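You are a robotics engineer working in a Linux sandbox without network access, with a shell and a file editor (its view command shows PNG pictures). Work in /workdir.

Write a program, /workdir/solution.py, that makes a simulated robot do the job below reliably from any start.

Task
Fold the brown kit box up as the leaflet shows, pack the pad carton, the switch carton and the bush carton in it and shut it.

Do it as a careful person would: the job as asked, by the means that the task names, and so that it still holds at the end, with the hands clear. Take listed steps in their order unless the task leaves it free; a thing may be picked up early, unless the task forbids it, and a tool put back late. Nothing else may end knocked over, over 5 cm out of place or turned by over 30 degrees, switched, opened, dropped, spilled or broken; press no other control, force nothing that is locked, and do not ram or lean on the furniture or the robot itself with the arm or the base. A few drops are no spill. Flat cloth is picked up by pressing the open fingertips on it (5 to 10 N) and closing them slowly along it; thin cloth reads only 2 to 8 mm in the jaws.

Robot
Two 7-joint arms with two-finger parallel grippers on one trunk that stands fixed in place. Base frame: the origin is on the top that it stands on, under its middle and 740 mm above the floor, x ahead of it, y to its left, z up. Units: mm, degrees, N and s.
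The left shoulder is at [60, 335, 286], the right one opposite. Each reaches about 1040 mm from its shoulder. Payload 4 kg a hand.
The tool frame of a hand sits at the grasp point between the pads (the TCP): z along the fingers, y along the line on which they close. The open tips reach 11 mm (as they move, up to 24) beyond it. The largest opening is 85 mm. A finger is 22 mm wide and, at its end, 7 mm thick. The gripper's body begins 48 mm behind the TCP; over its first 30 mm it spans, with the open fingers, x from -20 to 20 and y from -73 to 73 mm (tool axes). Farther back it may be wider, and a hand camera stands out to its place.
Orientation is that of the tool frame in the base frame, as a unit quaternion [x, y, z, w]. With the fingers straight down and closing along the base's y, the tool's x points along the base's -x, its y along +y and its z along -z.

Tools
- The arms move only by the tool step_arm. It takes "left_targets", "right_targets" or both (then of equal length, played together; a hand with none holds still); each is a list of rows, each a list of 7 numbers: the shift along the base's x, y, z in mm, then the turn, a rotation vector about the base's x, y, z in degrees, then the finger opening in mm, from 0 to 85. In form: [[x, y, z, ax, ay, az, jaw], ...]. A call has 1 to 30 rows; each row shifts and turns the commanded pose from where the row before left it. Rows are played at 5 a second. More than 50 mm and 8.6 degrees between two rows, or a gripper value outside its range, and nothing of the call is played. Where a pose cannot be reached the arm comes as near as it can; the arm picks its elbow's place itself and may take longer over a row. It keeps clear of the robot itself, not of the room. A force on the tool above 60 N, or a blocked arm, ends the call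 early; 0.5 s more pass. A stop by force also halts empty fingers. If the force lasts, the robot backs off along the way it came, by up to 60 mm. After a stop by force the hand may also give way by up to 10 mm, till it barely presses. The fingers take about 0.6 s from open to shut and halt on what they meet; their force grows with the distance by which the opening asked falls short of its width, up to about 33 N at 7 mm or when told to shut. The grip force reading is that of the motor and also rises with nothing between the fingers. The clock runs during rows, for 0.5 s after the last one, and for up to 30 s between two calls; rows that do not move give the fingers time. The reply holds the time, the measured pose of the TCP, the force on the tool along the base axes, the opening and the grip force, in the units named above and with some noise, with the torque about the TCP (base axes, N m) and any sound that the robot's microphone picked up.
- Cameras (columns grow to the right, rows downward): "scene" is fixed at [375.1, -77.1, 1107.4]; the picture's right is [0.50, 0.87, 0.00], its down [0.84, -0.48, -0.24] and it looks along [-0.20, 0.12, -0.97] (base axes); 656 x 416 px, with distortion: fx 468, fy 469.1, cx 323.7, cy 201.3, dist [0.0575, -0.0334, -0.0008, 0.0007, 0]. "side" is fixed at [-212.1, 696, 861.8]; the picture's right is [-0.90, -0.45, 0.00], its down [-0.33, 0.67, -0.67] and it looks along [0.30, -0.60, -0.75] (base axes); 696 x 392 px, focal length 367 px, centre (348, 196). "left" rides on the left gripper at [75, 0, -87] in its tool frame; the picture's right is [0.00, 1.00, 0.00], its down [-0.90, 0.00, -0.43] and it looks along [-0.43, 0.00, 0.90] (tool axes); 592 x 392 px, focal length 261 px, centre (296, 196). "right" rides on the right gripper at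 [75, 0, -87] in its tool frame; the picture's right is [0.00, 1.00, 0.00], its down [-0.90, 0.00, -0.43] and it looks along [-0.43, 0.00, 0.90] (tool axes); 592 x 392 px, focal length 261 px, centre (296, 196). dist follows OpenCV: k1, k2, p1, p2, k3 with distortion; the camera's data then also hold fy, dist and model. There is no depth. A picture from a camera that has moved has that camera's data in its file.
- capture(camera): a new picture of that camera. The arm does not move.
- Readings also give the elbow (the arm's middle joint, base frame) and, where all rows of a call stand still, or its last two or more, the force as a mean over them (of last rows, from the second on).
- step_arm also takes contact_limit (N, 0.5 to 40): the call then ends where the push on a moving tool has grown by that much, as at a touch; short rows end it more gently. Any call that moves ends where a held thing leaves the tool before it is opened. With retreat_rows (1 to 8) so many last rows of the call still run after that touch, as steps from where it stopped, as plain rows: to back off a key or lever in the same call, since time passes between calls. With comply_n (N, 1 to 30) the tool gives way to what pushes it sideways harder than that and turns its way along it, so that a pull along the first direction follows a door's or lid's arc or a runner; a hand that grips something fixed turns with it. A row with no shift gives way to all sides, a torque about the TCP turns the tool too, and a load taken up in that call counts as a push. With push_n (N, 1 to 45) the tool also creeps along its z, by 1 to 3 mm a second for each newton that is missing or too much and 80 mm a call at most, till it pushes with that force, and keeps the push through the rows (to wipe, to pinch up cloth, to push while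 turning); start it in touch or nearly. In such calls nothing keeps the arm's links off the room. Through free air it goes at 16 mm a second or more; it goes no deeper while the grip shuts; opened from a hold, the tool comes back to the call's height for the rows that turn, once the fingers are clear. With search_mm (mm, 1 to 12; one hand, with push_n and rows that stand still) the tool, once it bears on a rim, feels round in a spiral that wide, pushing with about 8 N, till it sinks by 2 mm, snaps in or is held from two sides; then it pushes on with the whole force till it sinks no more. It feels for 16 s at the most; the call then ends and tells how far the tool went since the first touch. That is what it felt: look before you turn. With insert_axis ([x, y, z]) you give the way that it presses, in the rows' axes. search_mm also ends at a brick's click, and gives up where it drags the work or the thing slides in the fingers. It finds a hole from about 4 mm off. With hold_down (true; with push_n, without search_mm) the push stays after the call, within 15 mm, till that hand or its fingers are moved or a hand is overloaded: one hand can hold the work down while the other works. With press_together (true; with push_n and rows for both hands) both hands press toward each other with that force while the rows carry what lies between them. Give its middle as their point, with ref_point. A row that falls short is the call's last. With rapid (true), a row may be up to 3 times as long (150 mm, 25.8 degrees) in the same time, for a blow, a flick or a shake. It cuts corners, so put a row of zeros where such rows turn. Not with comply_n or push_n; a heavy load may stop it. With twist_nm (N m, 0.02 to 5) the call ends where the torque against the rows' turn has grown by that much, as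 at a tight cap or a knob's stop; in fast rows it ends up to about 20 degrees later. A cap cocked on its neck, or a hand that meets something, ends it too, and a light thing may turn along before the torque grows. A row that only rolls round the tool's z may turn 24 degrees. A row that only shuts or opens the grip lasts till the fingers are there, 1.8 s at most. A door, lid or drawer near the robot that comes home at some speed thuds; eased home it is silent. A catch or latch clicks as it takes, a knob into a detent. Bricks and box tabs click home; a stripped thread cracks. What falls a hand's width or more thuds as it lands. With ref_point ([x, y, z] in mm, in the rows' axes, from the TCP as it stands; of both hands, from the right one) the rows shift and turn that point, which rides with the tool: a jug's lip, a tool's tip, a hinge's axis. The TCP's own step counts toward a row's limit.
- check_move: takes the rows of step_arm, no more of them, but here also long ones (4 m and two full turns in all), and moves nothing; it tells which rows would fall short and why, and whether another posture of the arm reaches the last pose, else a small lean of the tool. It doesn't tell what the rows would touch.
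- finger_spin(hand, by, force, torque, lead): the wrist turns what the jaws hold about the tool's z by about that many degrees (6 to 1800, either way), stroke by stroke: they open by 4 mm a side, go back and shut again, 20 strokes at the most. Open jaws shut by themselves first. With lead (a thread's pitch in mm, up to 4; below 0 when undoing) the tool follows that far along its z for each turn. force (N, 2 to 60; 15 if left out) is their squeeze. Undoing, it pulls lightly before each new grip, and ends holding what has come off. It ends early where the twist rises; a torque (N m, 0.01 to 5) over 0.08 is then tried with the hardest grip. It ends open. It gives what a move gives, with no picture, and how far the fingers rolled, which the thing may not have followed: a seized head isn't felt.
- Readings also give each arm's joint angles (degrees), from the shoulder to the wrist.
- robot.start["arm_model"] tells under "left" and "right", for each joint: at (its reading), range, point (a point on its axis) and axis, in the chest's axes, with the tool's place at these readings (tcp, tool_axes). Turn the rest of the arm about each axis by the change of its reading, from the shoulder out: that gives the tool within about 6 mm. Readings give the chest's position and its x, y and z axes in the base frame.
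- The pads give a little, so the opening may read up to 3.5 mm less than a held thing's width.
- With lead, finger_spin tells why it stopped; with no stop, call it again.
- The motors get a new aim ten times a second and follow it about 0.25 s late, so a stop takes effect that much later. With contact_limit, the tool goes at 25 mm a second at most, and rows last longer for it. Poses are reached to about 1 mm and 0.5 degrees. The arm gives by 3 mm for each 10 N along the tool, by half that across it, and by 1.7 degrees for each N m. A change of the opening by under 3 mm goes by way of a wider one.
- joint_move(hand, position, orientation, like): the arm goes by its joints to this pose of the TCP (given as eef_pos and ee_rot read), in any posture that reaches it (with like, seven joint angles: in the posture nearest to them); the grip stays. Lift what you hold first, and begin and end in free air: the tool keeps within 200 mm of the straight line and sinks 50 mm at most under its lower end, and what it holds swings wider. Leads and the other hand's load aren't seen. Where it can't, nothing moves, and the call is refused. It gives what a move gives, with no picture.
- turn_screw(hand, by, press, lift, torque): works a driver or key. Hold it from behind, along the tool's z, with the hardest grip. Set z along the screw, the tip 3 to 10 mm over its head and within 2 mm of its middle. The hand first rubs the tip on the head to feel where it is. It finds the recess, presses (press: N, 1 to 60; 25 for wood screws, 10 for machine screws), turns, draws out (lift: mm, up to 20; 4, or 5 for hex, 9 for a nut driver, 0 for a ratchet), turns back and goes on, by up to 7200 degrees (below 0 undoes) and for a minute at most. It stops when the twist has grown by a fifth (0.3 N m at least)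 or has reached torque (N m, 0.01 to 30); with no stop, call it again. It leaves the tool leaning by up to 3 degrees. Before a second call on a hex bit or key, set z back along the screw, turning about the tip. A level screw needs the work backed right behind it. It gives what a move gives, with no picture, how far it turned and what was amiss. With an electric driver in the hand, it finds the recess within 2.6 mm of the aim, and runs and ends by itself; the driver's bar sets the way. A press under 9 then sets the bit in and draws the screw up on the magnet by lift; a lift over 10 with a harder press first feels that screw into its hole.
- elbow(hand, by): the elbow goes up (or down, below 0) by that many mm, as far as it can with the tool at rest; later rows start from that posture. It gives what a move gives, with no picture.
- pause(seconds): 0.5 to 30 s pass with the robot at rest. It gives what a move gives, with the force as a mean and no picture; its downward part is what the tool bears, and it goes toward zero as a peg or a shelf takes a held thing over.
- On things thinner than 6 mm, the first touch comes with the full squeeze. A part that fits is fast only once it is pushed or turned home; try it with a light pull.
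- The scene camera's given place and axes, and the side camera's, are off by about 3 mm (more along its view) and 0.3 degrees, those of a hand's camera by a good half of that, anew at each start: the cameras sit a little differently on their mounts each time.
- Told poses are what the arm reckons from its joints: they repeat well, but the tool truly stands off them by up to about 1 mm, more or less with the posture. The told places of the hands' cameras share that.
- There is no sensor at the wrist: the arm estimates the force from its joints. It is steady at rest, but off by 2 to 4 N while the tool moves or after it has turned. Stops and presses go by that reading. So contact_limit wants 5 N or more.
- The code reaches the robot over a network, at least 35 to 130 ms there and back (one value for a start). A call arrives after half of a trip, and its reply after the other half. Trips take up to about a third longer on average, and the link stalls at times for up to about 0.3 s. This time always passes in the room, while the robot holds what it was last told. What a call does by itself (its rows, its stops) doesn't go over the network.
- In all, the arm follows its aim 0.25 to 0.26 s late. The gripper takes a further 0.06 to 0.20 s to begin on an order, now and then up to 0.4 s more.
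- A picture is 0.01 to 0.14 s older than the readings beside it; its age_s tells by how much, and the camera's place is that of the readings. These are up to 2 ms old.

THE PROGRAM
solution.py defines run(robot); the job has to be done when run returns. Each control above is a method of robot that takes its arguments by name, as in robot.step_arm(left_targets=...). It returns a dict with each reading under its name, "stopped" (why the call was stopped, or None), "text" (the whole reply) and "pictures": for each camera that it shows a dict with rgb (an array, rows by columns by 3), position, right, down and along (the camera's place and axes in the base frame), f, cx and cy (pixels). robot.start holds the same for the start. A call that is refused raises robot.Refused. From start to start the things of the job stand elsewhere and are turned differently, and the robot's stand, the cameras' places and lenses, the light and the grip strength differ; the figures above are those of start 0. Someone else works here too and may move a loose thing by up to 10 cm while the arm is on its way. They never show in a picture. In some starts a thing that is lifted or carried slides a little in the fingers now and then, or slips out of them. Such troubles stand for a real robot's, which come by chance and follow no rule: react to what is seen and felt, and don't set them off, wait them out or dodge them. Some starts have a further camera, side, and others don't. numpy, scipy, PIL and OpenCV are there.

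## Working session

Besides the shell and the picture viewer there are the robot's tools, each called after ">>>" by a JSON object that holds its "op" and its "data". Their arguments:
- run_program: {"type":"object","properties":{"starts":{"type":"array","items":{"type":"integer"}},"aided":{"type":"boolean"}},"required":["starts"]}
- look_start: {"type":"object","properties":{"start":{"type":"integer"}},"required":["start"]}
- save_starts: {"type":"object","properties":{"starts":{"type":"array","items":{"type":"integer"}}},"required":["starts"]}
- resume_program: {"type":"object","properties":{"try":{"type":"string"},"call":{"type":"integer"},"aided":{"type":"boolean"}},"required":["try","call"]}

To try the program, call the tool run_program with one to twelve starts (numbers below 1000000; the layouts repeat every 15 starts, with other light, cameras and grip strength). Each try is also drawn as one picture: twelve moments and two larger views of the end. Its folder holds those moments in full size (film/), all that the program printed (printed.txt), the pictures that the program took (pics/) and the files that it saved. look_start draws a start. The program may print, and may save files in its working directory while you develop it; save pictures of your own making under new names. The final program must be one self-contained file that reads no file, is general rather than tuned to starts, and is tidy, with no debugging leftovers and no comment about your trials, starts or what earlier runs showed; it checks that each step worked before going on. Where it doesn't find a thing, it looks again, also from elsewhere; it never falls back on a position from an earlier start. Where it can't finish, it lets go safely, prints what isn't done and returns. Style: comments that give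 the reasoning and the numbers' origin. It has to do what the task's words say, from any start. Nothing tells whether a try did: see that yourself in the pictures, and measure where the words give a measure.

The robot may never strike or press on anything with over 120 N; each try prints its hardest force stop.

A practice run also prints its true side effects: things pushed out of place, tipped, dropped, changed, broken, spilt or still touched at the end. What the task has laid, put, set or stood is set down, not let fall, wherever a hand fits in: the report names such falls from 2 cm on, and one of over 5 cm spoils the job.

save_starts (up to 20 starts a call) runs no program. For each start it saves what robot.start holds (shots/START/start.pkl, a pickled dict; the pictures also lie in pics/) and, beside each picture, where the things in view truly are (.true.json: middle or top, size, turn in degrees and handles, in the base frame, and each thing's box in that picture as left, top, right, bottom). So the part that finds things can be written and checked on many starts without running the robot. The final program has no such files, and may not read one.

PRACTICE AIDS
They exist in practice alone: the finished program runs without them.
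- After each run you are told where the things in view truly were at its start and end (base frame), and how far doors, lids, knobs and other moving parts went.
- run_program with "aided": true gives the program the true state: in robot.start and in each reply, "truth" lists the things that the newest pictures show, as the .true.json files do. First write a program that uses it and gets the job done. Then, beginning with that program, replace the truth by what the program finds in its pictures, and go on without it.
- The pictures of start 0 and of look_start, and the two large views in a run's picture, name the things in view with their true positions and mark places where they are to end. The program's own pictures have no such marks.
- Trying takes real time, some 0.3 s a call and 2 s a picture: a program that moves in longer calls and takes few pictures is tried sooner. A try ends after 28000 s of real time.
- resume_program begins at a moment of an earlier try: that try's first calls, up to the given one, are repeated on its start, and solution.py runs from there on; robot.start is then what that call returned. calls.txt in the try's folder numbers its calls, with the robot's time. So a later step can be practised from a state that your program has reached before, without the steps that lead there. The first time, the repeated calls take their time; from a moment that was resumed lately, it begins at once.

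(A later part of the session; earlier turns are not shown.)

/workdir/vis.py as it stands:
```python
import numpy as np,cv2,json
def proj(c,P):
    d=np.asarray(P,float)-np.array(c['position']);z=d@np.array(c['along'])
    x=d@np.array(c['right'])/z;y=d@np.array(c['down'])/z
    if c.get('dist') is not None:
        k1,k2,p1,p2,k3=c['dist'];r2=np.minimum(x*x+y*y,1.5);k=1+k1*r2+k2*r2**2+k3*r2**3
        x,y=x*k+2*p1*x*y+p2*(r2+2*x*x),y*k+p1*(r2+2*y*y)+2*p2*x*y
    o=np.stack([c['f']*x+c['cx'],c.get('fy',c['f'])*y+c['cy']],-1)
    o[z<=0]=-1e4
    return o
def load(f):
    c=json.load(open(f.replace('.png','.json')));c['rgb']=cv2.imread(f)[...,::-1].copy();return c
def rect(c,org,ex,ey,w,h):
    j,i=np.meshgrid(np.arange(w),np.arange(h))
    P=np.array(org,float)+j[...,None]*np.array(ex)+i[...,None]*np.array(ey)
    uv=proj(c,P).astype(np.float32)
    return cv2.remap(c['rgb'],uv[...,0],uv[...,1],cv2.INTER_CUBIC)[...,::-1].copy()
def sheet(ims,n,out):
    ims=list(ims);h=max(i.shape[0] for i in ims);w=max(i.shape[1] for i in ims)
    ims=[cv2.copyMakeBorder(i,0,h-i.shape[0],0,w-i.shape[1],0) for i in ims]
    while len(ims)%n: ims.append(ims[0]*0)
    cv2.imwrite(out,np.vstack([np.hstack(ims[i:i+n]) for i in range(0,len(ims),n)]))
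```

```bash
cd /workdir && cat src/p6_work.py
```

```text
# ---------------------------------------------------------------- the handwork

class Hands(Eyes):
    """Brings the hands to their work, and the work to the hands. Poses are in the box frame."""

    holding = None  # the hand that presses the box down, the panel, and which of HOLDS

    def go(self, hand, path, **options):
        if not self.play(hand, [self.box.pose(pose) for pose in path], **options):
            raise Trouble("the %s hand was stopped" % hand)

    def give(self, hand, force):
        """How far beyond a pose the hand must be told to go to push with a force there."""
        turn = rz(self.box.yaw)
        return turn.T @ compliance(hand, self.joints(hand)) @ turn @ force

    def here(self, hand):
        told = self.told[hand]
        return Pose(self.box.from_base(self.measured(hand).p), rz(-self.box.yaw) @ told.R, told.jaw)

    def insist(self, hand, pose):
        """Make up for what the arm has given way at a pose. Returns that shift."""
        short = pose.p - self.here(hand).p
        short *= min(1, 8 / max(norm(short), 1e-6))
        self.go(hand, [shifted(pose, short)])
        return short

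    def still_there(self, place, *hands):
        self.see_box(*hands)
        if shift_between(place, self.box) > 25:
            raise Trouble("the box isn't where it was")

    def engage(self, job):
        """Set one hand to hold the box and bring the other to the start of a job."""
        place, best = self.box, None
        for plan in plans(self.room, job, place, {hand: self.joints(hand) for hand in HANDS})[:12]:
            hand, other, hold = plan.hand, OTHER[plan.hand], HOLDS[job.hold][plan.hold]
            holder, merit = self.room.rehearse(other, plan.hold_q, [place.pose(pose) for pose in hold])
            merit = min(merit, self.room.rehearse(
                hand, plan.q, [place.pose(pose) for pose in job.paths[plan.way]],
                [(arm_balls(other, holder[-1], 0.0), RADII)])[1])
            if merit > (best[0] if best else 0):
                best = merit, plan, holder
            if merit > 0.7 * plan.merit:
                break
        if best is None:
            raise Unreachable("the arms can't reach the work")
        _, plan, holder = best
        hand, other, hold = plan.hand, OTHER[plan.hand], HOLDS[job.hold][plan.hold]
        self.note("plan", plan, best[0])  # dev
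        self.withdraw(hand)
        if self.holding != (other, job.hold, plan.hold) or np.abs(holder[-1] - self.joints(other)).max() > 20:
            self.withdraw(other)
            self.make_way(hand, holder[[0, -1]])
            self.travel(other, place.pose(hold[0]), plan.hold_q, self.things())
            self.still_there(place, *HANDS)
            if job.hold != "front":
                # 32 N hold the box against some 20 N. An arm far off its aim counts as blocked.
                give = self.give(other, -32 * Z)
                self.go(other, [shifted(hold[1], 3 * Z)], mm=20)
                self.holding = other, job.hold, plan.hold
                self.go(other, [shifted(hold[1], give * min(1, 27 / norm(give)) - Z)], mm=7, rest=1)
        self.travel(hand, self.box.pose(job.paths[plan.way][0]), plan.q, self.things())
        self.still_there(self.box, *HANDS)
        return hand, job.ways[plan.way], plan.hold

    def arrange(self, stages, elsewhere):
        """Have the box lie where a step of the first of some stages can be done, with no carton
        in the way. Returns that step."""
        for _ in range(6):
            self.see_box(*HANDS)
            jobs, angles = [], dict(self.angles)
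            for stage in stages:
                jobs.append([step.job(angles, step.name, step.top) for step in stage])
                for step in stage:
                    angles.update(step.result)
            merits = [suits(self.room, job, self.box, {}, moved=False) for job in jobs[0]]
            k = int(np.argmax(merits))
            if merits[k] > 0.12 and not elsewhere:
                low = hand_balls(*jobs[0][k].stack)[..., 9:11, :].reshape(-1, 3)
                if jobs[0][k].hold:
                    self.clear_away(self.box.to_base(low[low[:, 2] < 45]), 22, [self.box])
                return stages[0][k]
            self.move_box(jobs, elsewhere)
            elsewhere = False
        raise Trouble("the box doesn't get to where the arms reach it")

    def move_box(self, jobs, elsewhere):
        """Slide the box to a better place: by a side if one stands up, else by friction."""
        grips, dots = wall_grips(self.angles), card_dots(self.angles)[::3]

        def toll(place):
            shift = shift_between(self.box, place)
            return (shift / 1000 + 0.2 * len(self.in_the_way(place.to_base(dots), 35))
                    + 20 * (elsewhere and shift < 35))

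        yaws = self.box.yaw + np.arange(0, 360, 15 if grips else 360)
        for goal in good_places(self.room, jobs if grips else jobs[:1], self.box, yaws, toll)[:25]:
            route = box_route(self.room, self.angles, self.box, goal)
            if route:
                break
        else:
            raise Trouble("there is no place where the arms reach the box")
        self.note("move", goal, len(route))  # dev
        for hand in HANDS:
            self.withdraw(hand)
        for _ in range(5):
            self.clear_away(np.vstack([place.to_base(dots) for place in route]), 14, route)
            self.carry(route, grips) if grips else self.drag(route)
            route = box_route(self.room, self.angles, self.box, goal)
            if shift_between(self.box, goal) < 15 or not route:
                return

    def reach_along(self, route, poses):
        """Bring a hand over one of some poses with which it can go far along the box's route."""
        place = self.box
        for count in sorted({len(route), len(route) * 2 // 3 + 1, len(route) // 3 + 1, 1})[::-1]:
            part = route[:count]
            paths = [[place.pose(shifted(pose, 65 * Z))] + [p.pose(pose) for p in [place] + part[::-2][::-1]]
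                     for pose in poses]
            try:
                hand, k = self.alone(paths)
            except Unreachable:
                continue
            self.still_there(place, hand)
            return hand, poses[k], part
        raise Trouble("no arm reaches the box to move it")

    def carry(self, route, grips):
        hand, grip, route = self.reach_along(route, grips)
        self.go(hand, [grip], mm=20)
        self.go(hand, [grip._replace(jaw=0)], jaw=85, rest=3)
        start = self.measured(hand)
        if start.jaw > 1:
            self.play(hand, [place.pose(grip._replace(jaw=0)) for place in route], mm=14, laden=True)
            end = self.measured(hand)
            yaw = self.box.yaw + turn_between(start.R, end.R)[2]
            self.box = Place(*(end.p - rz(yaw) @ grip.p)[:2], wrap(yaw))
        self.let_go(hand, grip.jaw)
        self.see_box(hand)

    def drag(self, route):
        # The pads grip card better than the bench does. The blank's weight is centred at y = 65.
        presses = [pressing((0, y, CARD), azimuth, tilt, flip) for y in (65, 40, 90, 10)
                   for tilt, flip in ((20, 1), (20, -1), (40, 1)) for azimuth in range(0, 360, 30)]
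        hand, press, route = self.reach_along(route, presses)
        press = shifted(press, self.give(hand, -8 * Z) - Z)
        self.go(hand, [shifted(press, 10 * Z), press], mm=15)
        self.play(hand, [place.pose(press) for place in route], mm=8)
        self.withdraw(hand)
        self.box = route[-1]
        self.see_box(hand, spread=60)

    def in_the_way(self, points, gap):
        return [name for name, carton in self.cartons.items()
                if len(points) and cdist(carton_dots(carton)[:, :2], points[:, :2]).min() < gap]

    def dots_around(self, name):
        """Dots on the box and on all cartons but one."""
        cartons = {**self.cartons, **self.packed_cartons()}
        return np.vstack([self.box.to_base(card_dots(self.angles))]
                         + [carton_dots(carton) for other, carton in cartons.items() if other != name])

    def clear_away(self, points, gap, places):
        """Put the cartons aside that lie near some points, clear of the box at some places."""
        self.see_cartons()
        for _ in range(6):
            near = self.in_the_way(points, gap)
            for name in near:
                try:
                    self.put_aside(name, places)
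                    break
                except Unreachable:  # one of the others may hem it in
                    if name == near[-1]:
                        raise Trouble("the %s carton can't be put aside" % name)
            if not near:
                return

    def put_aside(self, name, places):
        carton = self.cartons[name]
        radius = np.hypot(*carton.size[:2]) / 2
        needed = np.vstack([place.to_base(card_dots(self.angles)[::3]) for place in [self.box] + places])
        spots = self.room.places(25, [0]) * [1, 1, 0]
        reaches = np.array([norm((spots - SHOULDER * MIRROR[hand])[:, :2]) for hand in HANDS]).min(0)
        slack = np.min([self.room.inside(spots) - radius - 10, self.room.gaps(spots + 70 * Z) - 80,
                        cdist(spots[:, :2], needed[:, :2]).min(1) - radius - 40,
                        cdist(spots[:, :2], self.dots_around(name)[:, :2]).min(1) - radius - 28,
                        reaches - 200, 680 - reaches], 0)
        cost = norm(spots[:, :2] - carton.place[:2]) + norm(spots[:, :2] - places[-1][:2]) - 8 * np.minimum(slack, 30)
        chosen = []
        for spot in spots[slack > 0][np.argsort(cost[slack > 0])]:
            if all(norm(spot - other) > 70 for other in chosen):
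                chosen.append(spot)
        for spot in chosen[:10]:
            try:
                return self.move_carton(name, [
                    Carton(Place(*spot[:2], carton.place.yaw + turn), carton.size, 0)
                    for turn in (0, 45, -45, 90, -90, 135, -135, 180)])
            except Unreachable:
                continue
        raise Unreachable("there is no spot for the %s carton" % name)

    def move_carton(self, name, goals):
        """Pick a carton up and set it down at one of some goals."""
        seen = self.cartons[name]
        paths, ends = carton_paths(self.room, seen, goals, self.dots_around(name))
        hand, k = self.alone(paths)
        (over, at, *way, to), goal = paths[k], ends[k]
        self.note("carton", name, hand, goal)  # dev
        self.see_carton(name, hand)
        now = self.cartons[name]
        turn = wrap(2 * (now.place.yaw - seen.place.yaw)) / 2
        if now.size != seen.size or abs(turn) > 10 or norm(np.subtract(now.place, seen.place)[:2]) > 15:
            raise Trouble("the %s carton isn't where it was" % name)
        at = now.place._replace(yaw=turn).pose(shifted(at, -seen.place.to_base(0 * Z)))
        self.play(hand, [shifted(at, 40 * Z)._replace(jaw=over.jaw)], mm=20)
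        if not self.play(hand, [at._replace(jaw=over.jaw)], contact_limit=8):
            raise Trouble("the fingers don't get down beside the %s carton" % name)
        grip = max(0, at.jaw - 10)  # the full squeeze takes 7 mm
        self.play(hand, [at._replace(jaw=grip)], jaw=85, rest=3)
        arrived = self.holds(hand, at.jaw) and self.play(
            hand, [pose._replace(jaw=grip) for pose in [shifted(at, 10 * Z)] + way], mm=25, degrees=8, laden=True)
        if self.holds(hand, at.jaw):
            # Down till it stands, at the goal or wherever the way was cut short.
            self.play(hand, [shifted(self.told[hand], (to.p[2] - 3 - self.told[hand].p[2]) * Z)],
                      laden=True, contact_limit=6)
        arrived = arrived and self.holds(hand, at.jaw) and self.measured(hand).p[2] < to.p[2] + 12
        self.resync(hand)
        self.let_go(hand, at.jaw + 7)
        if not arrived:
            self.find_carton(name)
            raise Trouble("the %s carton didn't get to its place" % name)
        self.cartons[name] = goal
        self.see_carton(name, hand)


class Packer(Hands):
    """The leaflet's steps."""

    def lift_edge(self, hand, way, name, length):
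        """Raise a flat panel by friction: the fingers stand on the bench, press on its edge
        towards the crease with 14 N, and carry the edge along its arc against the crease's
        200 N mm. Returns once the edge stays clear of the bench."""
        crease = way.crease
        for newtons in (14, 14, 17, 17):
            if self.angles.get(name, 0) > 9:
                return
            self.go(hand, [way.at(length + 8, 4)], mm=25)
            bias = self.force(hand)
            self.go(hand, [way.at(length + 8, -3.5), way.at(length - 2, -3.5)], mm=5)
            for _ in range(3):
                give = self.give(hand, -newtons * crease.out - 2 * Z) - crease.out
                self.go(hand, [shifted(self.here(hand), give)], rest=1)
                if (self.force(hand) - bias) @ rz(self.box.yaw) @ crease.out > 0.8 * newtons:
                    break
            self.note("pre", hand)  # dev
            hinge = shifted(self.here(hand), -(length + 1) * crease.out)
            self.go(hand, [shifted(hinge, length * crease.ray(a) + self.give(
                hand, 200 / length * crease.ray(a + 90) - newtons * crease.ray(a)))
                for a in np.linspace(0, 50, 7)[1:]], mm=30)
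            self.go(hand, [way.at(length + 14, 45), way.at(length + 14, 60)], mm=15)
            self.gauge({name: 20}, np.arange(0, 40, 2))
        if self.angles[name] <= 9:
            raise Trouble("the %s doesn't come up from the bench" % name)

    def fold(self, step):
        name, length, rest = step.name, PANELS[step.name].length, step.result[step.name]
        hand, way, _ = self.engage(fold_job(self.angles, name, step.top))
        self.lift_edge(hand, way, name, length)
        start = min(self.angles[name], 20)
        self.go(hand, [way.at(length + 12, 40), way.against((0, 0), start, length, gap=12)], mm=20)
        over = [way.against((0, 0), a, length) for a in np.linspace(start, step.top, 15)]
        self.go(hand, over, mm=15)
        self.insist(hand, over[-1])
        self.wait(SET_TIME)
        self.note("top", hand)  # dev
        self.angles.update(step.result)
        self.go(hand, [way.against((0, 0), a, length, gap=5) for a in np.linspace(step.top, rest - 8, 8)[1:]], mm=20)
        self.withdraw(hand)
        self.check(step)

    def fold_ear(self, step):
        name, now = step.name, self.angles[step.name]
        hand, way, _ = self.engage(ear_job(self.angles, name, step.top))
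        self.go(hand, [way.at(now, 14)], mm=20)
        self.go(hand, [way.at(a) for a in np.linspace(now, step.top, 12)], mm=20)
        self.wait(SET_TIME)
        self.note("top", hand)  # dev
        self.angles.update(step.result)
        self.go(hand, [way.at(a) for a in (120, 100, 75, 60)] + way.nudge() * ("front" in name), mm=18)
        self.withdraw(hand)
        self.check(step)

    def check(self, step):
        rest = step.result[step.name]
        self.gauge({step.name: rest}, np.arange(-40 if "ear" in step.name else 0, rest + 20, 2))
        if self.angles[step.name] < rest - 9:
            raise Trouble("the %s has sprung back to %d degrees" % (step.name, self.angles[step.name]))

    def roll_over(self, step):
        hand, way, _ = self.engage(roll_job(self.angles, step.name, step.top))
        path, end, out = roll_path(way), 18 * np.sign(way.lean), way.crease.out
        if self.angles.get("front wall", 0) < 20:
            edge = Pusher(Crease("wall top", {}), way.along, way.lean, way.flip)
            self.lift_edge(hand, edge, "wall top", 60.9 if way.along else 57.9)  # on a tab, or between them
            self.go(hand, [way.at(124, 4, along=end)], mm=20)
        else:
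            self.go(hand, [way.at(85, 85, along=end), way.at(85, 45, along=end)], mm=20)
            path = path[4:]
        self.angles.update(zip(FRONT, (50, 25, 75)))  # where it springs back to unless it latches
        self.go(hand, path, mm=9)
        self.note("over", hand)  # dev
        # The trailing flank draws the inner wall back against the ears with 14 N, to which both
        # arms and the fingers (4 mm) give way. Then the upper finger presses the wall top down.
        pull = (self.give(hand, 14 * out) + self.give(OTHER[hand], 14 * out)) @ out + 4 - 7
        self.go(hand, [way.at(-17, 28, -1, end), way.at(-6, 22, -1, end), way.at(pull - 3, 15, -1, end),
                       way.at(pull, 8, -1, end)], mm=5)
        self.note("pull", hand)  # dev
        self.go(hand, [way.at(pull, 64 - 92 * abs(sin(way.lean)), -1, end), way.astride(pull, 64, 0)], mm=6, jaw=10)
        clicks = self.clicks
        for twist, newtons in ((12, 34), (8, 40), (16, 40)):
            self.go(hand, [way.astride(pull, 64, twist)])
            self.go(hand, [way.astride(pull, 58, twist),
                           shifted(way.astride(pull, 53, twist), self.give(hand, -newtons * Z))], mm=4, rest=2)
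            self.note("press", hand)  # dev
            if self.clicks >= clicks + 2:
                self.angles.update(step.result)
                break
        self.go(hand, [way.astride(-8, 66, twist), way.astride(-25, 72, 0)])
        self.withdraw(hand)
        if self.clicks == clicks:
            raise Trouble("the tabs haven't clicked home")
        self.angles.update(step.result)
        self.see_box(*HANDS)

    def raise_back(self, step):
        """The lid is first carried up by its flap. That holds it straight, so that the back
        wall's crease is the one to yield; it then stays the softer of the two."""
        hand, way, _ = self.engage(raise_job(self.angles, step.name, step.top))
        start = self.angles.get("back wall", 0)
        if start < 15:
            self.go(hand, [way.round_flap(start, 95, 50)], mm=20)
            self.go(hand, [way.round_flap(start, 95, 0)], rest=2)
            up = [way.round_flap(a, 95 + a / 4, 0) for a in range(18, 73, 6)]
            self.go(hand, up, mm=25)
            self.wait(SET_TIME)
            self.go(hand, up[:0:-1], mm=30)
            self.go(hand, [way.round_flap(24, 101, 50)], rest=2)
            self.go(hand, [way.round_flap(24, 101, 50, 60)], mm=20)
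            self.gauge({"back wall": 24}, np.arange(0, 50))
            start = self.angles["back wall"]
            if start < 15:
                raise Trouble("the lid has sunk back")
        self.go(hand, [shifted(way.behind(start, 30), 85 * Z), way.behind(start, 30)], mm=25, degrees=8, jaw=30)
        self.go(hand, [way.behind(a) for a in np.linspace(start, step.top + 9, 12)], mm=25)
        self.wait(SET_TIME)
        self.note("top", hand)  # dev
        self.go(hand, [way.behind(a, 8) for a in np.linspace(95, 28, 10)]
                + [way.behind(28, 35), shifted(way.behind(28, 35), 80 * Z)], mm=25)
        self.gauge(step.result, np.arange(0, 70))
        if self.angles["back wall"] < 28:
            raise Trouble("the back wall hasn't come up")

    def pack(self, step):
        name = step.name
        for hand in HANDS:
            self.withdraw(hand)
        self.see_box(*HANDS)
        self.see_cartons()
        for again in (False, True):
            slot = self.box.to_base((SLOTS[name], 3, 0))
            try:
                self.move_carton(name, [Carton(Place(*slot[:2], self.box.yaw + turn), self.cartons[name].size, CARD)
                                        for turn in (90, -90)])
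                break
            except Unreachable:
                if again:
                    raise
                self.put_aside(name, [self.box])  # where it can be taken another way
        carton = self.cartons[name]
        corners = self.box.from_base(carton.place.to_base(oblong(*carton.size[:2])))
        if (np.abs(corners[:, :2]) > (84, 66)).any():  # the wings and the flap need the rest
            raise Trouble("the %s carton doesn't lie clear inside the box" % name)
        del self.cartons[name]
        self.packed[name] = carton._replace(place=Place(*corners.mean(0)[:2], carton.place.yaw - self.box.yaw))

    def shut(self, step):
        rear, way, k = self.engage(shut_job(self.angles, step.name, step.top))
        front, tucker, start = OTHER[rear], TUCKERS[k], lid_slope(self.angles)

        def on_flap(lid, flap, gap=0):
            slope = 90 - lid
            return tucker.at(*((-173.4, 52.9) + link(163, slope) + link(27, slope - flap)
                               + link(CARD / 2 + gap, slope - flap + 90)))

        # The front hand keeps the box from sliding till the lid is past the upright.
        self.go(front, [tucker.at(20, 30), tucker.at(2, 30)], mm=20)
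        self.go(rear, [way.behind(start, 30)] + way.swing(start), mm=20)
        self.go(front, [tucker.at(55, 30)], mm=20)
        self.go(rear, [way.on_lid(45, 100), way.on_lid(55, 76)], mm=8)
        self.note("wings", rear)  # dev
        self.go(rear, [way.on_lid(55, 72, 85), way.on_lid(66, 70, 85), way.on_lid(66, 83, 85)], mm=8)
        self.note("stop", rear)  # dev
        # At 97 degrees the flap's edge just clears the front wall.
        self.go(front, [tucker.at(50, 110), on_flap(66, 58, 10)], mm=20)
        self.go(front, [on_flap(66, flap) for flap in np.linspace(60, 109, 7)])
        short = self.insist(front, on_flap(66, 109))
        self.note("flap", front)  # dev
        self.go(rear, [way.on_lid(71, 81, 85)], mm=4)
        self.go(front, [shifted(on_flap(lid, 109), short) for lid in (70, 74, 77.5)], mm=6)
        self.note("down", front)  # dev
        self.go(rear, [way.on_lid(79, 78, 85)], mm=4)
        self.note("in", rear)  # dev
        self.go(front, [shifted(on_flap(77.5, 109), -25 * Y)], mm=6)
        self.go(rear, [way.on_lid(step.top + 1.5, 76, 85)], mm=4)
        self.wait(SET_TIME)
        self.note("shut", rear)  # dev
        self.go(rear, [shifted(way.on_lid(90, 70, 85), 10 * Z), shifted(way.on_lid(90, 60, 85), 90 * Z)], mm=15)
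        self.go(front, [tucker.at(40, 130)], mm=20)
        self.angles.update(step.result)
        self.gauge({"lid": 91}, np.arange(40, 97))
        if self.angles["lid"] < 87:
            raise Trouble("the lid stands open")

    def work(self):
        """Go through the stages. A step that fails is begun again from a fresh look."""
        doers = {fold_job: self.fold, ear_job: self.fold_ear, roll_job: self.roll_over,
                 raise_job: self.raise_back, pack_job: self.pack, shut_job: self.shut}
        failures, elsewhere = 0, False
        while self.stages:
            try:
                step = self.arrange(self.stages, elsewhere)
                self.note("step", step.name)  # dev
                doers[step.job](step)
            except Trouble as why:
                failures, elsewhere = failures + 1, isinstance(why, Unreachable)
                if failures > 6:
                    raise
                print("Trying again, as %s." % why)
                self.note("retry", why)  # dev
                self.hands_off()
                continue
            failures, elsewhere = 0, False
            self.stages[0].remove(step)
            self.stages = [stage for stage in self.stages if stage]
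```

```bash
cd /workdir && cat src/p5_sight.py; cat pv.py lay.py; cat l2 lg sh; cat tmp/rooms.json | head -c 1500
```

```text
# ---------------------------------------------------------------- seeing

def robot_balls(reply):
    """Closely set balls over the whole robot, to blank it out of the pictures."""
    rods = [(a, b, r, r) for a, b, r in STAND]
    links = [(0, 4), (4, 8), (8, 13), (13, 10), (10, 9), (14, 14), (15, 15), (16, 17),
             (18, 20), (20, 22), (22, 9), (20, 9), (19, 21), (21, 23), (23, 9), (21, 9)]
    for hand in HANDS:
        balls = arm_balls(hand, reply[hand + "_joint angles"], np.clip(reply[hand + "_width"], 0, 85))
        rods += [(balls[i], balls[j], RADII[i] + 2, RADII[j] + 2) for i, j in links]
        rods += [(tip, tip + 7 * unit(balls[9] - balls[10]), 14, 14) for tip in balls[TIPS]]
    return np.vstack([np.linspace([*a, ra], [*b, rb], int(2 * norm(np.subtract(b, a)) / ra) + 2)
                      for a, b, ra, rb in rods])


class View:
    """A picture as logarithms of lightness, warmth (red over blue) and greenness, whose steps
    across an edge depend neither on the light nor on the camera's colour cast. What the robot
    hides is blank (NaN)."""

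    def __init__(self, picture, robot):
        self.position = np.array(picture["position"], float)
        self.axes = np.array([picture[key] for key in ("right", "down", "along")], float)
        self.focal = picture["f"], picture.get("fy") or picture["f"]
        self.centre = picture["cx"], picture["cy"]
        self.dist = picture.get("dist")
        rgb = cv2.GaussianBlur(np.asarray(picture["rgb"], np.float32), (0, 0), 0.6)
        r, g, b = np.log(rgb + 8).transpose(2, 0, 1)
        self.colours = np.dstack([(r + 2 * g + b) / 4, r - b, 2 * g - r - b])
        height, width = r.shape
        rows, columns = np.mgrid[1:height:4, 1:width:4]
        rays = unit(np.dstack([(columns - self.centre[0]) / self.focal[0],
                               (rows - self.centre[1]) / self.focal[1], np.ones(rows.shape)]) @ self.axes)
        middles = robot[:, :3] - self.position
        grazing = norm(middles) ** 2 - robot[:, 3] ** 2
        hidden = (rays @ middles[grazing > 0].T > np.sqrt(grazing[grazing > 0])).any(-1)
        self.colours[cv2.resize(hidden.astype(np.float32), (width, height)) > 0.3] = np.nan

    def pixels(self, points):
        x, y, z = np.moveaxis(((points - self.position) @ self.axes.T).astype(np.float32), -1, 0)
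        depth = np.maximum(z, 1e-3)
        x, y = x / depth, y / depth
        if self.dist is not None:
            k1, k2, p1, p2, k3 = map(float, self.dist)
            x, y = np.clip(x, -3, 3), np.clip(y, -3, 3)
            r2 = np.minimum(x * x + y * y, 1.8)  # the series holds inside the picture only
            k = 1 + r2 * (k1 + r2 * (k2 + r2 * k3)) + 2 * p1 * y + 2 * p2 * x
            x, y = x * k + p2 * r2, y * k + p1 * r2
        return np.stack([self.focal[0] * x + self.centre[0], self.focal[1] * y + self.centre[1]], -1)

    def read(self, points):
        """The colours at an array (rows, columns) of points."""
        return cv2.remap(self.colours, self.pixels(points).astype(np.float32), None, cv2.INTER_LINEAR,
                         borderValue=(np.nan,) * 3)


# Things are found by their edges. A Sighting holds points of a thing's edges (in its own frame)
# that a view should show, the directions that lead across them out of the thing, and a test that
# scores the colours inside against those outside from 0 to 1.
Sighting = namedtuple("Sighting", "view points across test")
LIGHT, WARM, GREEN = (np.s_[..., k] for k in range(3))


# The colours as read from pictures (warmth, greenness): bench 0.05, 0.05; card 0.5, 0.1; the
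# room's floor 0.35, 0.1; pad carton -0.1, 0.8; bush carton 1.2, 0.9; the cartons' stripe -0.7.
def warmer(inner, outer):
    return ramp(inner[WARM] - outer[WARM], 0.03, 0.33) * ramp(inner[GREEN], 0.45, 0.3)


def greyer(inner, outer):
    redder = (outer[WARM] - outer[GREEN]) - (inner[WARM] - inner[GREEN])
    return ramp(redder + (inner - outer)[LIGHT] / 6, 0.03, 0.2) * ramp(np.abs(inner[WARM] - 0.05), 0.3, 0.15)


def unlike(inner, outer):
    return ramp(norm(inner - outer), 0.04, 0.3)


def blue(colour):
    return ramp(colour[WARM], -0.15, -0.4)


def bluer(inner, outer):
    return blue(inner) * ramp(outer[WARM] - inner[WARM], 0.05, 0.45)


def marks(sighting, places, width):
    """Each edge point's score (NaN if unseen) with the thing at each of some places. The colours
    are read so many mm to either side, or 1.3 pixels if that is more."""
    view, points, across, test = sighting
    places = np.atleast_2d(places)
    turn, shift = np.swapaxes(rz(places[:, 2]), 1, 2), (places * [1, 1, 0])[:, None]
    points, across = points @ turn + shift, across @ turn
    across *= np.maximum(width, 1.3 * norm(points - view.position) / view.focal[0])[..., None]
    return test(view.read(points - across), view.read(points + across))


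def total(sightings, places, width):
    return sum(np.concatenate([np.nansum(marks(sighting, part, width) - 0.15, 1)
                               for part in np.array_split(places, len(places) // 4000 + 1)])
               for sighting in sightings if len(sighting.points))


def settle(sightings, place, first, last, lever):
    """Climb to the best place nearby, in steps that halve from first to last (mm)."""
    around = np.array(list(itertools.product((0, -1, 1), repeat=3))) * [1, 1, np.degrees(1 / lever)]
    place, step = np.array(place, float), first
    while step >= last:
        for _ in range(6):
            k = np.argmax(total(sightings, place + step * around, 1.5 * step))
            place += step * around[k]
            if k == 0:
                break
        step /= 2
    return Place(place[0], place[1], wrap(place[2]))


def search(sightings, places, step, last, lever):
    """The best of the few best in a grid of places, once each has been settled."""
    score, found = total(sightings, places, 0.7 * step), []
    for _ in range(5):
        best = places[np.argmax(score)]
        found.append(settle(sightings, best, step / 2, last, lever))
        score[(norm((places - best)[:, :2]) < 2.5 * step) & (np.abs(wrap(places - best)[:, 2]) < 20)] = -1e9
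    return found[np.argmax(total(sightings, np.array(found), 1.5 * last))]


def quality(sightings, place, width):
    """How many of the edge points are in sight, and their mean score."""
    score = np.concatenate([[]] + [marks(s, place, width)[0] for s in sightings if len(s.points)])
    score = score[~np.isnan(score)]
    return len(score), score.mean() if len(score) else 0.0


def rim(corners, step):
    """Points round a level, anticlockwise outline, with the outward direction at each."""
    corners = np.asarray(corners, float)
    found = [(a + (b - a) * (k + 0.5) / n, np.cross(unit(b - a), Z))
             for a, b in zip(corners, np.roll(corners, -1, 0))
             for n in [int(norm(b - a) / step + 0.5)] for k in range(n)]
    return tuple(np.array(column) for column in zip(*found))


def within_reach(step, yaws):
    places = grid(np.arange(-900, 901, step), np.arange(-900, 901, step), yaws)
    return places[norm(places[:, :2]) < 900]


def find_bench(views, leaflet):
    """The bench's top, with y to its back. The camera post stands on it, and so does the
    leaflet, which faces the front."""
    places = within_reach(40, leaflet.yaw + np.arange(-42, 43, 3))
    for spot in (np.zeros(3), leaflet.to_base(100 * Y)):
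        local = np.einsum("nji,nj->ni", rz(places[:, 2]), spot - places * [1, 1, 0])
        places = places[(2 * np.abs(local[:, :2]) < BENCH).all(1)]
    sightings = [Sighting(view, *rim(oblong(*BENCH), 40), greyer) for view in views]
    place = search(sightings, places, 40, 4, 500)
    return place, quality(sightings, place, 15)


def find_leaflet(views):
    """The leaflet, by its brown drawings. Its board is 420 by 300 mm and leans back by 28
    degrees; its frame lies under the middle of its lower edge, with y to the back."""
    drawings = [(x, y, 42, 29) for x in (-152, -50, 50, 150) for y in (141, 227)]
    drawings += [(-150, 50, 42, 32), (-24, 50, 52, 36), (129, 47, 42, 38)]
    board = rx(62).T
    ring = np.array([rz(a) @ X for a in range(0, 360, 60)])
    points = np.vstack([[x, y, 0] + ring * [a, b, 0] for x, y, a, b in drawings]) @ board
    sightings = [Sighting(view, points, np.tile(ring @ board, (len(drawings), 1)), warmer) for view in views]
    place = search(sightings, within_reach(30, np.arange(0, 360, 9)), 30, 7, 150)
    return place, quality(sightings, place, 15)


def _free(name, points):
    """Which points of a panel's rim lie on a cut edge rather than on a crease."""
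    creased = [name] * (name != "floor") + [other for other, panel in PANELS.items() if panel.parent == name]
    return np.all([np.abs((points - PANELS[other].pivot) @ PANELS[other].out) > 2 for other in creased], 0)


RIMS = {name: (points, out, _free(name, points)) for name, panel in PANELS.items()
        for points, out in [rim(panel.outline, 5)]}


def card_depth(eye, rays, posed):
    """How far each ray goes till it meets the card."""
    depth = np.full(len(rays), np.inf)
    for name, (turn, shift) in posed.items():
        start, way, outline = (eye - shift) @ turn, rays @ turn, PANELS[name].outline
        t = (CARD / 2 - start[2]) / (way[:, 2] + 1e-12)
        out = unit(np.cross(np.roll(outline, -1, 0) - outline, Z))
        inside = ((start + t[:, None] * way) @ out.T < (outline * out).sum(1) + 1).all(1)
        depth = np.where(inside & (t > 0), np.minimum(depth, t), depth)
    return depth


def box_sightings(view, place, angles, names=PANELS):
    """What a view should show of some panels: their outline against the bench, and their cut
    edges in front of other card."""
    eye, posed = place.from_base(view.position), frames(angles)
    points, out, face, free = (np.concatenate(column) for column in zip(*(
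        (points @ turn.T + shift, out @ turn.T, 0 * out + turn[:, 2], free)
        for (points, out, free), (turn, shift) in ((RIMS[name], posed[name]) for name in names))))
    rays = unit(points - eye)
    across = unit(np.cross(np.cross(face, out), rays))
    across *= np.sign((across * out).sum(1))[:, None]
    seen = card_depth(eye, rays, posed) > norm(points - eye) - 6
    points = points + CARD / 2 * np.sign((across * face).sum(1))[:, None] * face
    bare = np.isinf(card_depth(eye, unit(points + 4 * across - eye), posed))
    return (Sighting(view, points[seen & bare], across[seen & bare], warmer),
            Sighting(view, points[seen & free & ~bare], across[seen & free & ~bare], unlike))


def thinned(sightings, every):
    return [s._replace(points=s.points[::every], across=s.across[::every]) for s in sightings]


def find_blank(views, room):
    sightings = thinned([box_sightings(view, room.bench, {})[0] for view in views], 5)
    place = search(sightings, room.places(30, np.arange(0, 360, 6)), 30, 1.5, 200)
    return place, quality(sightings, place, 6)


# The cartons' sizes, and how well a colour matches each. All have a blue stripe at one end.
Looks = namedtuple("Looks", "size colour")
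CARTONS = {
    "pad": Looks((78, 56, 19), lambda c: ramp(c[GREEN] - np.maximum(c[WARM], 0), 0.15, 0.45)),
    "switch": Looks((70, 36, 26), lambda c: ramp(np.abs(c[WARM] - 0.05) + np.abs(c[GREEN]), 0.45, 0.3)),
    "bush": Looks((58, 32, 20), lambda c: ramp(np.minimum(c[WARM] - 0.3, c[GREEN]), 0.25, 0.5))}


def carton_sightings(views, name, size):
    def test(inner, outer):
        step = unlike(inner, outer)
        if name == "switch":  # as grey as the bench, but lighter
            step = ramp((inner - outer)[LIGHT] + np.abs(inner - outer)[WARM], 0.04, 0.3)
        return np.maximum(CARTONS[name].colour(inner) * step, bluer(inner, outer))

    length, width, height = size
    stripe = rim(oblong(0.12 * length, width, height, -0.44 * length), width / 3)
    return [Sighting(view, *edges, check) for view in views
            for edges, check in ((rim(oblong(*size), 11), test), (stripe, bluer))]


def find_carton(views, name, places):
    sightings = carton_sightings(views, name, CARTONS[name].size)
    place = search(sightings, places, 10, 1, 35)
    return place, quality(sightings, place, 3)
import glob,sys,time,pickle,json,os
for f in sorted(glob.glob('/workdir/src/p*.py')): exec(compile(open(f).read(),f,'exec'))
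from lay import truth
from vis import sheet,rect
STARTS=sorted(int(x) for x in os.listdir('/workdir/shots'))
def start(i,cams=None):
    s=pickle.load(open(f'/workdir/shots/{i}/start.pkl','rb')); b=robot_balls(s); V={}
    for k,p in s['pictures'].items():
        if cams is None or k in cams: V[k]=View(p,b); V[k].pic=p
    return s,V
def canvas(v):
    im=v.pic['rgb'][...,::-1].copy(); m=np.isnan(v.colours[...,0]); im[m]=im[m]*.6+[80,0,0]; return im
def dots(im,v,P,c=(0,0,255),r=1):
    for x,y in v.pixels(np.asarray(P,float)).reshape(-1,2):
        if abs(x)<2e3 and abs(y)<2e3: cv2.circle(im,(int(x*16),int(y*16)),int(r*16),c,-1,cv2.LINE_AA,4)
import json,glob,os,sys,pickle,numpy as np
def truth(i):
    th={}
    for f in glob.glob(f'/workdir/shots/{i}/pics/*.true.json'):
        for t in json.load(open(f))['things']: th[t['name']]=t
    return th
if __name__=='__main__':
  for i in map(int,sys.argv[1:]):
    if not os.path.exists(f'/workdir/shots/{i}'): continue
    th=truth(i); s=pickle.load(open(f'/workdir/shots/{i}/start.pkl','rb'))
    b=th['brown kit box']; a=np.radians(b['yaw']); c=np.array(b['centre'][:2])
    M=np.array([[np.cos(a),np.sin(a)],[-np.sin(a),np.cos(a)]])
    f=lambda p:np.round(M@(np.array(p[:2])-c)).astype(int).tolist()
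    print(i,i%15,'c',c,b['yaw'],b['size'][:2],'|',[f(th[k+' carton']['centre']) if k+' carton' in th else None for k in('pad','switch','bush')], (f(th['leaflet']['centre']),round(th['leaflet']['yaw']-np.degrees(a))%360) if 'leaflet' in th else '','side' in s['pictures'])
#!/bin/bash
/workdir/lg $1 | cut -c1-260 | grep -v '^ *-> *$' | tr '\n' ' ' | sed -E 's/ +/ /g; s/(plan|grip|step)/\n\1/g; s/, /,/g'
#!/bin/bash
cat $(ls -d /workdir/runs/* | tail -${1:-1} | head -1)/log.txt | sed -E "s/'[a-z ]+': -?0\.[0-4],? ?//g"
#!/usr/bin/env python3
import sys,glob
from vis import *
# usage: sh pattern slice cols scale [run-from-end]
d=sorted(glob.glob('/workdir/runs/*'))[-int(sys.argv[5]) if len(sys.argv)>5 else -1]
fs=[f for f in sorted(glob.glob(d+'/pics/*'+sys.argv[1]+'*.png')) if '000_' not in f]
fs=[fs[i] for i in eval('np.r_[np.arange(len(fs))['+sys.argv[2]+']]')];k=float(sys.argv[4]);ims=[]
for f in fs:
    im=cv2.resize(cv2.imread(f),None,fx=k,fy=k,interpolation=cv2.INTER_CUBIC if k>1 else cv2.INTER_AREA);cv2.putText(im,f.split('/')[-1][:-4],(3,14),0,.5,(255,0,255),1);ims.append(im)
sheet(ims,int(sys.argv[3]),'/workdir/tmp/a.jpg')
{"0": [[-85.0, 155.0, 89.59436692696238], [-135.0, 97.5, 80.59436692696238]], "1": [[310.0, 185.0, -134.86478897565416], [435.0, 195.0, -146.86478897565416]], "2": [[-85.0, -150.0, 89.86478897565411], [-135.0, -165.0, 101.86478897565411]], "3": [[235.0, 115.0, -135.0], [307.5, 135.0, -135.0]], "5": [[305.0, 185.0, -135.30253574643905], [330.0, 157.5, -131.72957795130822]], "6": [[305.0, 180.0, -135.27042204869178], [330.0, 142.5, -147.27042204869178]], "7": [[305.0, 190.0, -135.0], [427.5, 187.5, -126.0]], "8": [[-35.0, 185.0, 90.0], [-75.0, 105.0, 90.0]], "9": [[-30.0, 210.0, 89.42704220486917], [-90.0, 165.0, 90.0]], "10": [[-80.0, 200.0, 90.0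], [-150.0, 105.0, 99.0]], "11": [[310.0, 180.0, -134.69746425356095], [435.0, 165.0, -132.1352110243459]], "12": [[-30.0, 195.0, 90.13521102434589], [-112.5, 270.0, 96.13521102434589]], "13": [[-35.0, 195.0, 89.29183118052327], [-127.5, 120.0, 101.86478897565411]], "14": [[310.0, 190.0, -135.1352110243459], [360.0, 120.0, -150.1352110243459]], "4": [[300.0, 185.0, -135.13521102434592], [427.5, 202.5, -147.27042204869178]]}
```

```bash
cd /workdir && cat prim.py; cat tmp/e033.py; cat vis.py; ls runs | tail -8; ls runs/$(ls runs | tail -1) ; ls runs/$(ls runs | tail -1)/pics | head -20; python3 lay.py 0 1 2 3 19 5 6 7 8 9 10 11 12 13 14
```

```text
LEAF={1: {'centre': [483.0, 116.0, 133.0], 'yaw': -148.0}, 3: {'centre': [378.0, 64.0, 133.0], 'yaw': -134.0}, 4: {'centre': [483.0, 125.0, 133.0], 'yaw': -148.0}, 5: {'centre': [401.0, 95.0, 133.0], 'yaw': -131.0}, 6: {'centre': [380.0, 61.0, 133.0], 'yaw': -147.0}, 7: {'centre': [503.0, 133.0, 133.0], 'yaw': -126.0}, 11: {'centre': [502.0, 101.0, 133.0], 'yaw': -133.0}, 14: {'centre': [407.0, 44.0, 133.0], 'yaw': -152.0}}
def leaflet_block(t):
    pl=Place(*t['centre'][:2],t['yaw']); F=[]
    for n,p in((X,(210,0,0)),(-X,(-210,0,0)),(Y,(0,97,0)),(Z,(0,0,265)),(unit([0,-265,180]),(0,-97,0))):
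        n=rz(pl.yaw)@n; F.append([*n,n@pl.to_base(p)])
    return np.array(F)
class W(Worker):
    def __init__(s,robot):
        super().__init__(robot,Room()); s.th={}; s.last={}; s.truth(robot.start); s.holding=None
    def init(s,lay,keep=False):
        s.look('scene','side',*(['left','right'] if keep else []))
        s.room.blocks['leaflet']=leaflet_block(LEAF[lay%15]); s.room.blocks['wall']=np.array([[*unit([-1,1,0]),-465]])
        for h in HANDS*(not keep): s.withdraw(h); s.look(h)
    def truth(s,r):
        t=r.get('truth') or []
        if isinstance(t,dict): t=t['things']
        for x in t: s.th[x['name'].replace('brown kit box ','').replace('lid wing','wing').replace('lid flap','flap')]=x
    def look(s,*cams,move=True):
        for c in cams: s.truth(s.robot.capture(camera=c))
        a={k:v['now'] for k,v in s.th.items() if 'now' in v}; b=s.th['brown kit box']
        if move: s.angles=a; s.box=Place(*b['centre'][:2],b['yaw'])
        ch={k:v for k,v in a.items() if abs(v-s.last.get(k,0))>1}; s.last.update(ch); pl=[int(x) for x in(*b['centre'],b['yaw'],b['tilt'])]
        log('    ->',' '.join(f"{''.join(w[:2] for w in k.split())}={v:.0f}" for k,v in ch.items()),*(pl if np.abs(np.subtract(pl,s.last.get(0,0))).max()>2 else []))
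        if np.abs(np.subtract(pl,s.last.get(0,0))).max()>2: s.last[0]=pl
    def note(s,tag,h,*cams):
        if tag=='plan': return log('plan',round(h.merit,2),h.hand,h.way,h.hold,'t%.0f'%s.reply['time_s'])
        r=s.reply; B=rz(s.box.yaw)
        extra=[l for l in r['text'].split('\n') if not l.startswith(('left_','right_','chest','time_s','left joints','right joints','stops so'))]
        log(tag,h[0],'e',np.round(B.T@(s.measured(h).p-s.told[h].p)).astype(int).tolist(),'F',np.round(B.T@s.force(h)).astype(int).tolist(),*(['w',r[h+'_width']] if r[h+'_width']>1 else []),*extra)
        s.look(*(cams or [h]),move=False)
    def move_carton(s,name,to,z=0):
        t=s.th[name+' carton']; a=Place(*t['centre'][:2],t['yaw']); L,Wd,H=t['size']; across=0 if name=='pad' else 90; w=Wd if name=='pad' else L
        G=[tip_at((0,0,5+11*abs(sin(k))),rz(across+f)@ry(k)@facing(-Z,X),w)._replace(jaw=min(85,w+22)) for k in(0,12,-12,24,-24) for f in(0,180)]
        P=[[a.pose(shifted(g,75*Z)),a.pose(g),a.pose(shifted(g,70*Z)),b.pose(shifted(g,70*Z)),b.pose(shifted(g,(z+.5)*Z))] for g in G for b in(to,to._replace(yaw=to.yaw+180))]
        h,k=s.alone(P); p=P[k]; s.play(h,p[1:2],mm=20); s.play(h,[p[1]._replace(jaw=w-10)],jaw=85,rest=3); s.note('grip',h)
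        s.play(h,[x._replace(jaw=w-10) for x in p[2:]],mm=22,degrees=8); s.play(h,[p[4]._replace(jaw=w+7)],jaw=85,rest=3); s.withdraw(h); s.play(h,[s.told[h]._replace(jaw=0)],jaw=85); s.look(h)
    def carry(s,*places):
        G=[tip_at((u,-83.1,28),ry(k)@facing(-Z,f*X),10)._replace(jaw=34) for k in(0,15,-15,30,-30) for u in(0,40,-40) for f in(1,-1)]
        P=[[s.box.pose(shifted(g,60*Z))]+[pl.pose(g) for pl in(s.box,*places)] for g in G]
        h,k=s.alone(P); p=P[k]; s.play(h,p[1:2],mm=20); s.play(h,[p[1]._replace(jaw=0)],jaw=85,rest=3); s.note('grip',h)
        way=[Place(*x) for a,b in zip((s.box,*places),places) for x in np.linspace(a,b,8)[1:]]
        s.play(h,[pl.pose(shifted(G[k],Z))._replace(jaw=0) for pl in way],mm=15,degrees=5); s.note('moved',h); s.play(h,[p[-1]],jaw=85,rest=3); s.withdraw(h); s.play(h,[s.told[h]._replace(jaw=0)],jaw=85); s.look(h,'scene')
LOG=open('log.txt','w')
def log(*a): print(*a,file=LOG); LOG.flush()
def run(robot):
    try: d=W(robot); exp(d)
    except Trouble as e: log('TROUBLE',e,d.reply['stopped'],[l for l in d.reply['text'].split('\n') if 'reach' in l])
def exp(d):
    d.init(19)
    h,w,_=d.engage(raise_job(d.angles)); o=OTHER[h]
    d.go(h,[w.round_flap(5,95,50)],mm=20); d.go(h,[w.round_flap(5,95,0)],rest=2)
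    d.go(h,[w.round_flap(a,95+a/4,0) for a in range(12,73,6)],mm=25); d.wait(4); d.note('step',h,h,'side',o)
    d.go(h,[w.round_flap(a,95+a/4,0) for a in range(66,23,-7)],mm=30); d.go(h,[w.round_flap(24,101,50)],rest=2); d.go(h,[w.round_flap(24,101,50,55)],mm=20); d.look(h,'side',o)
    a0=d.angles['back wall']+.75*d.angles['lid']
    d.go(h,[shifted(w.behind(a0,60,25),85*Z),w.behind(a0,60,25)],mm=25,jaw=30,degrees=8); d.go(h,[w.behind(a,60) for a in np.linspace(a0,99,12)],mm=25); d.wait(4); d.note('step',h,h,'side',o)
    d.go(h,[w.behind(a,60,8) for a in np.linspace(95,25,10)]+[w.behind(25,60,35)],mm=25); d.play(h,[shifted(d.told[h],70*Z)],mm=25); d.look(h,'side','scene',o)
    for x in HANDS: d.withdraw(x)
    d.look(o)
    for n,u,y in(('pad',0,0),('switch',63,90),('bush',-61,90)):
        d.look('scene'); d.move_carton(n,Place(*d.box.to_base((u,4,0))[:2],d.box.yaw+y),3)
    d.look('side','scene')
    h,w,k=d.engage(shut_job(d.angles),0); o=OTHER[h]; F=TUCKERS[k]; a0=d.angles['back wall']+.75*d.angles['lid']
    N=lambda x:d.note('step',x,'side',h,o)
    d.go(o,[F.at(20,30),F.at(2,30)],mm=20); d.go(h,[w.behind(a0,60,20)],mm=25); S=w.swing(a0); d.go(h,S[:7],mm=18); N(h)
    d.go(h,[S[7],w.on_lid(55,76)],mm=8); N(h); d.go(h,[w.on_lid(55,72,85),w.on_lid(66,70,85),w.on_lid(66,84,85)],mm=8); N(h)
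    def flap(lid,f,gap=0): e=90-lid; return F.at(*(np.array([-173.4,52.9])+link(163,e)+link(27,e-f)+link(1.5+gap,e-f+90)))
    d.go(o,[F.at(30,30),F.at(30,110),flap(66,58,10)],mm=20); d.go(o,[flap(66,f) for f in np.linspace(60,109,7)]); d.insist(o,flap(66,109)); N(o)
    off=d.box.from_base(d.told[o].p)-flap(66,109).p
    d.go(o,[shifted(flap(l,109),off) for l in(70,74,77.5)]); N(o)
    d.go(h,[w.on_lid(79,78,85)]); N(h); d.go(o,[shifted(flap(77.5,109),-20*Y)],mm=4); N(o)
    d.go(h,[w.on_lid(93,76,85)],mm=5); d.wait(5); N(h); d.go(h,[shifted(w.on_lid(90,70,85),10*Z),shifted(w.on_lid(90,60,85),90*Z)],mm=15); N(h); d.wait(10); N(h)
import numpy as np,cv2,json
def proj(c,P):
    d=np.asarray(P,float)-np.array(c['position']);z=d@np.array(c['along'])
    x=d@np.array(c['right'])/z;y=d@np.array(c['down'])/z
    if c.get('dist') is not None:
        k1,k2,p1,p2,k3=c['dist'];r2=np.minimum(x*x+y*y,1.5);k=1+k1*r2+k2*r2**2+k3*r2**3
        x,y=x*k+2*p1*x*y+p2*(r2+2*x*x),y*k+p1*(r2+2*y*y)+2*p2*x*y
    o=np.stack([c['f']*x+c['cx'],c.get('fy',c['f'])*y+c['cy']],-1)
    o[z<=0]=-1e4
    return o
def load(f):
    c=json.load(open(f.replace('.png','.json')));c['rgb']=cv2.imread(f)[...,::-1].copy();return c
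def rect(c,org,ex,ey,w,h):
    j,i=np.meshgrid(np.arange(w),np.arange(h))
    P=np.array(org,float)+j[...,None]*np.array(ex)+i[...,None]*np.array(ey)
    uv=proj(c,P).astype(np.float32)
    return cv2.remap(c['rgb'],uv[...,0],uv[...,1],cv2.INTER_CUBIC)[...,::-1].copy()
def sheet(ims,n,out):
    ims=list(ims);h=max(i.shape[0] for i in ims);w=max(i.shape[1] for i in ims)
    ims=[cv2.copyMakeBorder(i,0,h-i.shape[0],0,w-i.shape[1],0) for i in ims]
    while len(ims)%n: ims.append(ims[0]*0)
    cv2.imwrite(out,np.vstack([np.hstack(ims[i:i+n]) for i in range(0,len(ims),n)]))
026_start19
027_start19
028_start19
029_start19
030_start19
031_start19
032_start19
033_start19
calls.txt
film
film.png
log.txt
pics
printed.txt
solution.py
416_scene.json
416_scene.png
418_scene.json
418_scene.png
419_side.json
419_side.png
420_left.json
420_left.png
422_right.json
422_right.png
425_right.json
425_right.png
430_left.json
430_left.png
435_left.json
435_left.png
436_side.json
436_side.png
437_right.json
437_right.png
0 0 c [ 52. 162.] -4.0 [193.0, 173.0] | [[-3, -349], [154, -213], [111, -324]]  True
1 1 c [284. 333.] 122.0 [193.0, 173.0] | [[138, -234], [46, -357], [238, -193]] ([-289, -54], 90) True
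2 2 c [ 145. -140.] 2.0 [193.0, 173.0] | [[-125, -420], [25, -279], [19, -412]]  True
3 3 c [223. 270.] 136.0 [193.0, 173.0] | [[33, -303], [186, -171], [126, -299]] ([-255, 41], 90) True
19 4 c [264. 379.] 112.0 [193.0, 173.0] | [[37, -242], [123, -332], [190, -253]] ([-318, -108], 100) True
5 5 c [260. 400.] 152.0 [193.0, 173.0] | [[-248, -136], [-153, -207], [-44, -359]] ([-268, 203], 77) True
6 6 c [269. 377.] 132.0 [193.0, 173.0] | [[-117, -324], [107, -239], [-21, -271]] ([-309, 129], 81) True
7 7 c [300. 343.] 154.0 [193.0, 173.0] | [[-136, -258], [82, -283], [-14, -270]] ([-275, 100], 80) True
8 8 c [190. 145.] -24.0 [193.0, 173.0] | [[133, -367], [104, -249], [189, -204]]  True
9 9 c [203. 127.] -9.0 [193.0, 173.0] | [[-151, -263], [-24, -348], [105, -255]]  True
10 10 c [ 55. 159.] 3.0 [193.0, 173.0] | [[10, -271], [83, -342], [149, -209]]  True
11 11 c [314. 388.] 108.0 [193.0, 173.0] | [[89, -331], [308, -186], [196, -186]] ([-331, -90], 119) True
12 12 c [102. 167.] -5.0 [193.0, 173.0] | [[-27, -283], [67, -374], [140, -257]]  True
13 13 c [206. 135.] -12.0 [193.0, 173.0] | [[-53, -357], [19, -239], [83, -321]]  True
14 14 c [259. 337.] 135.0 [193.0, 173.0] | [[-57, -381], [166, -230], [71, -267]] ([-312, 103], 73) True
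```

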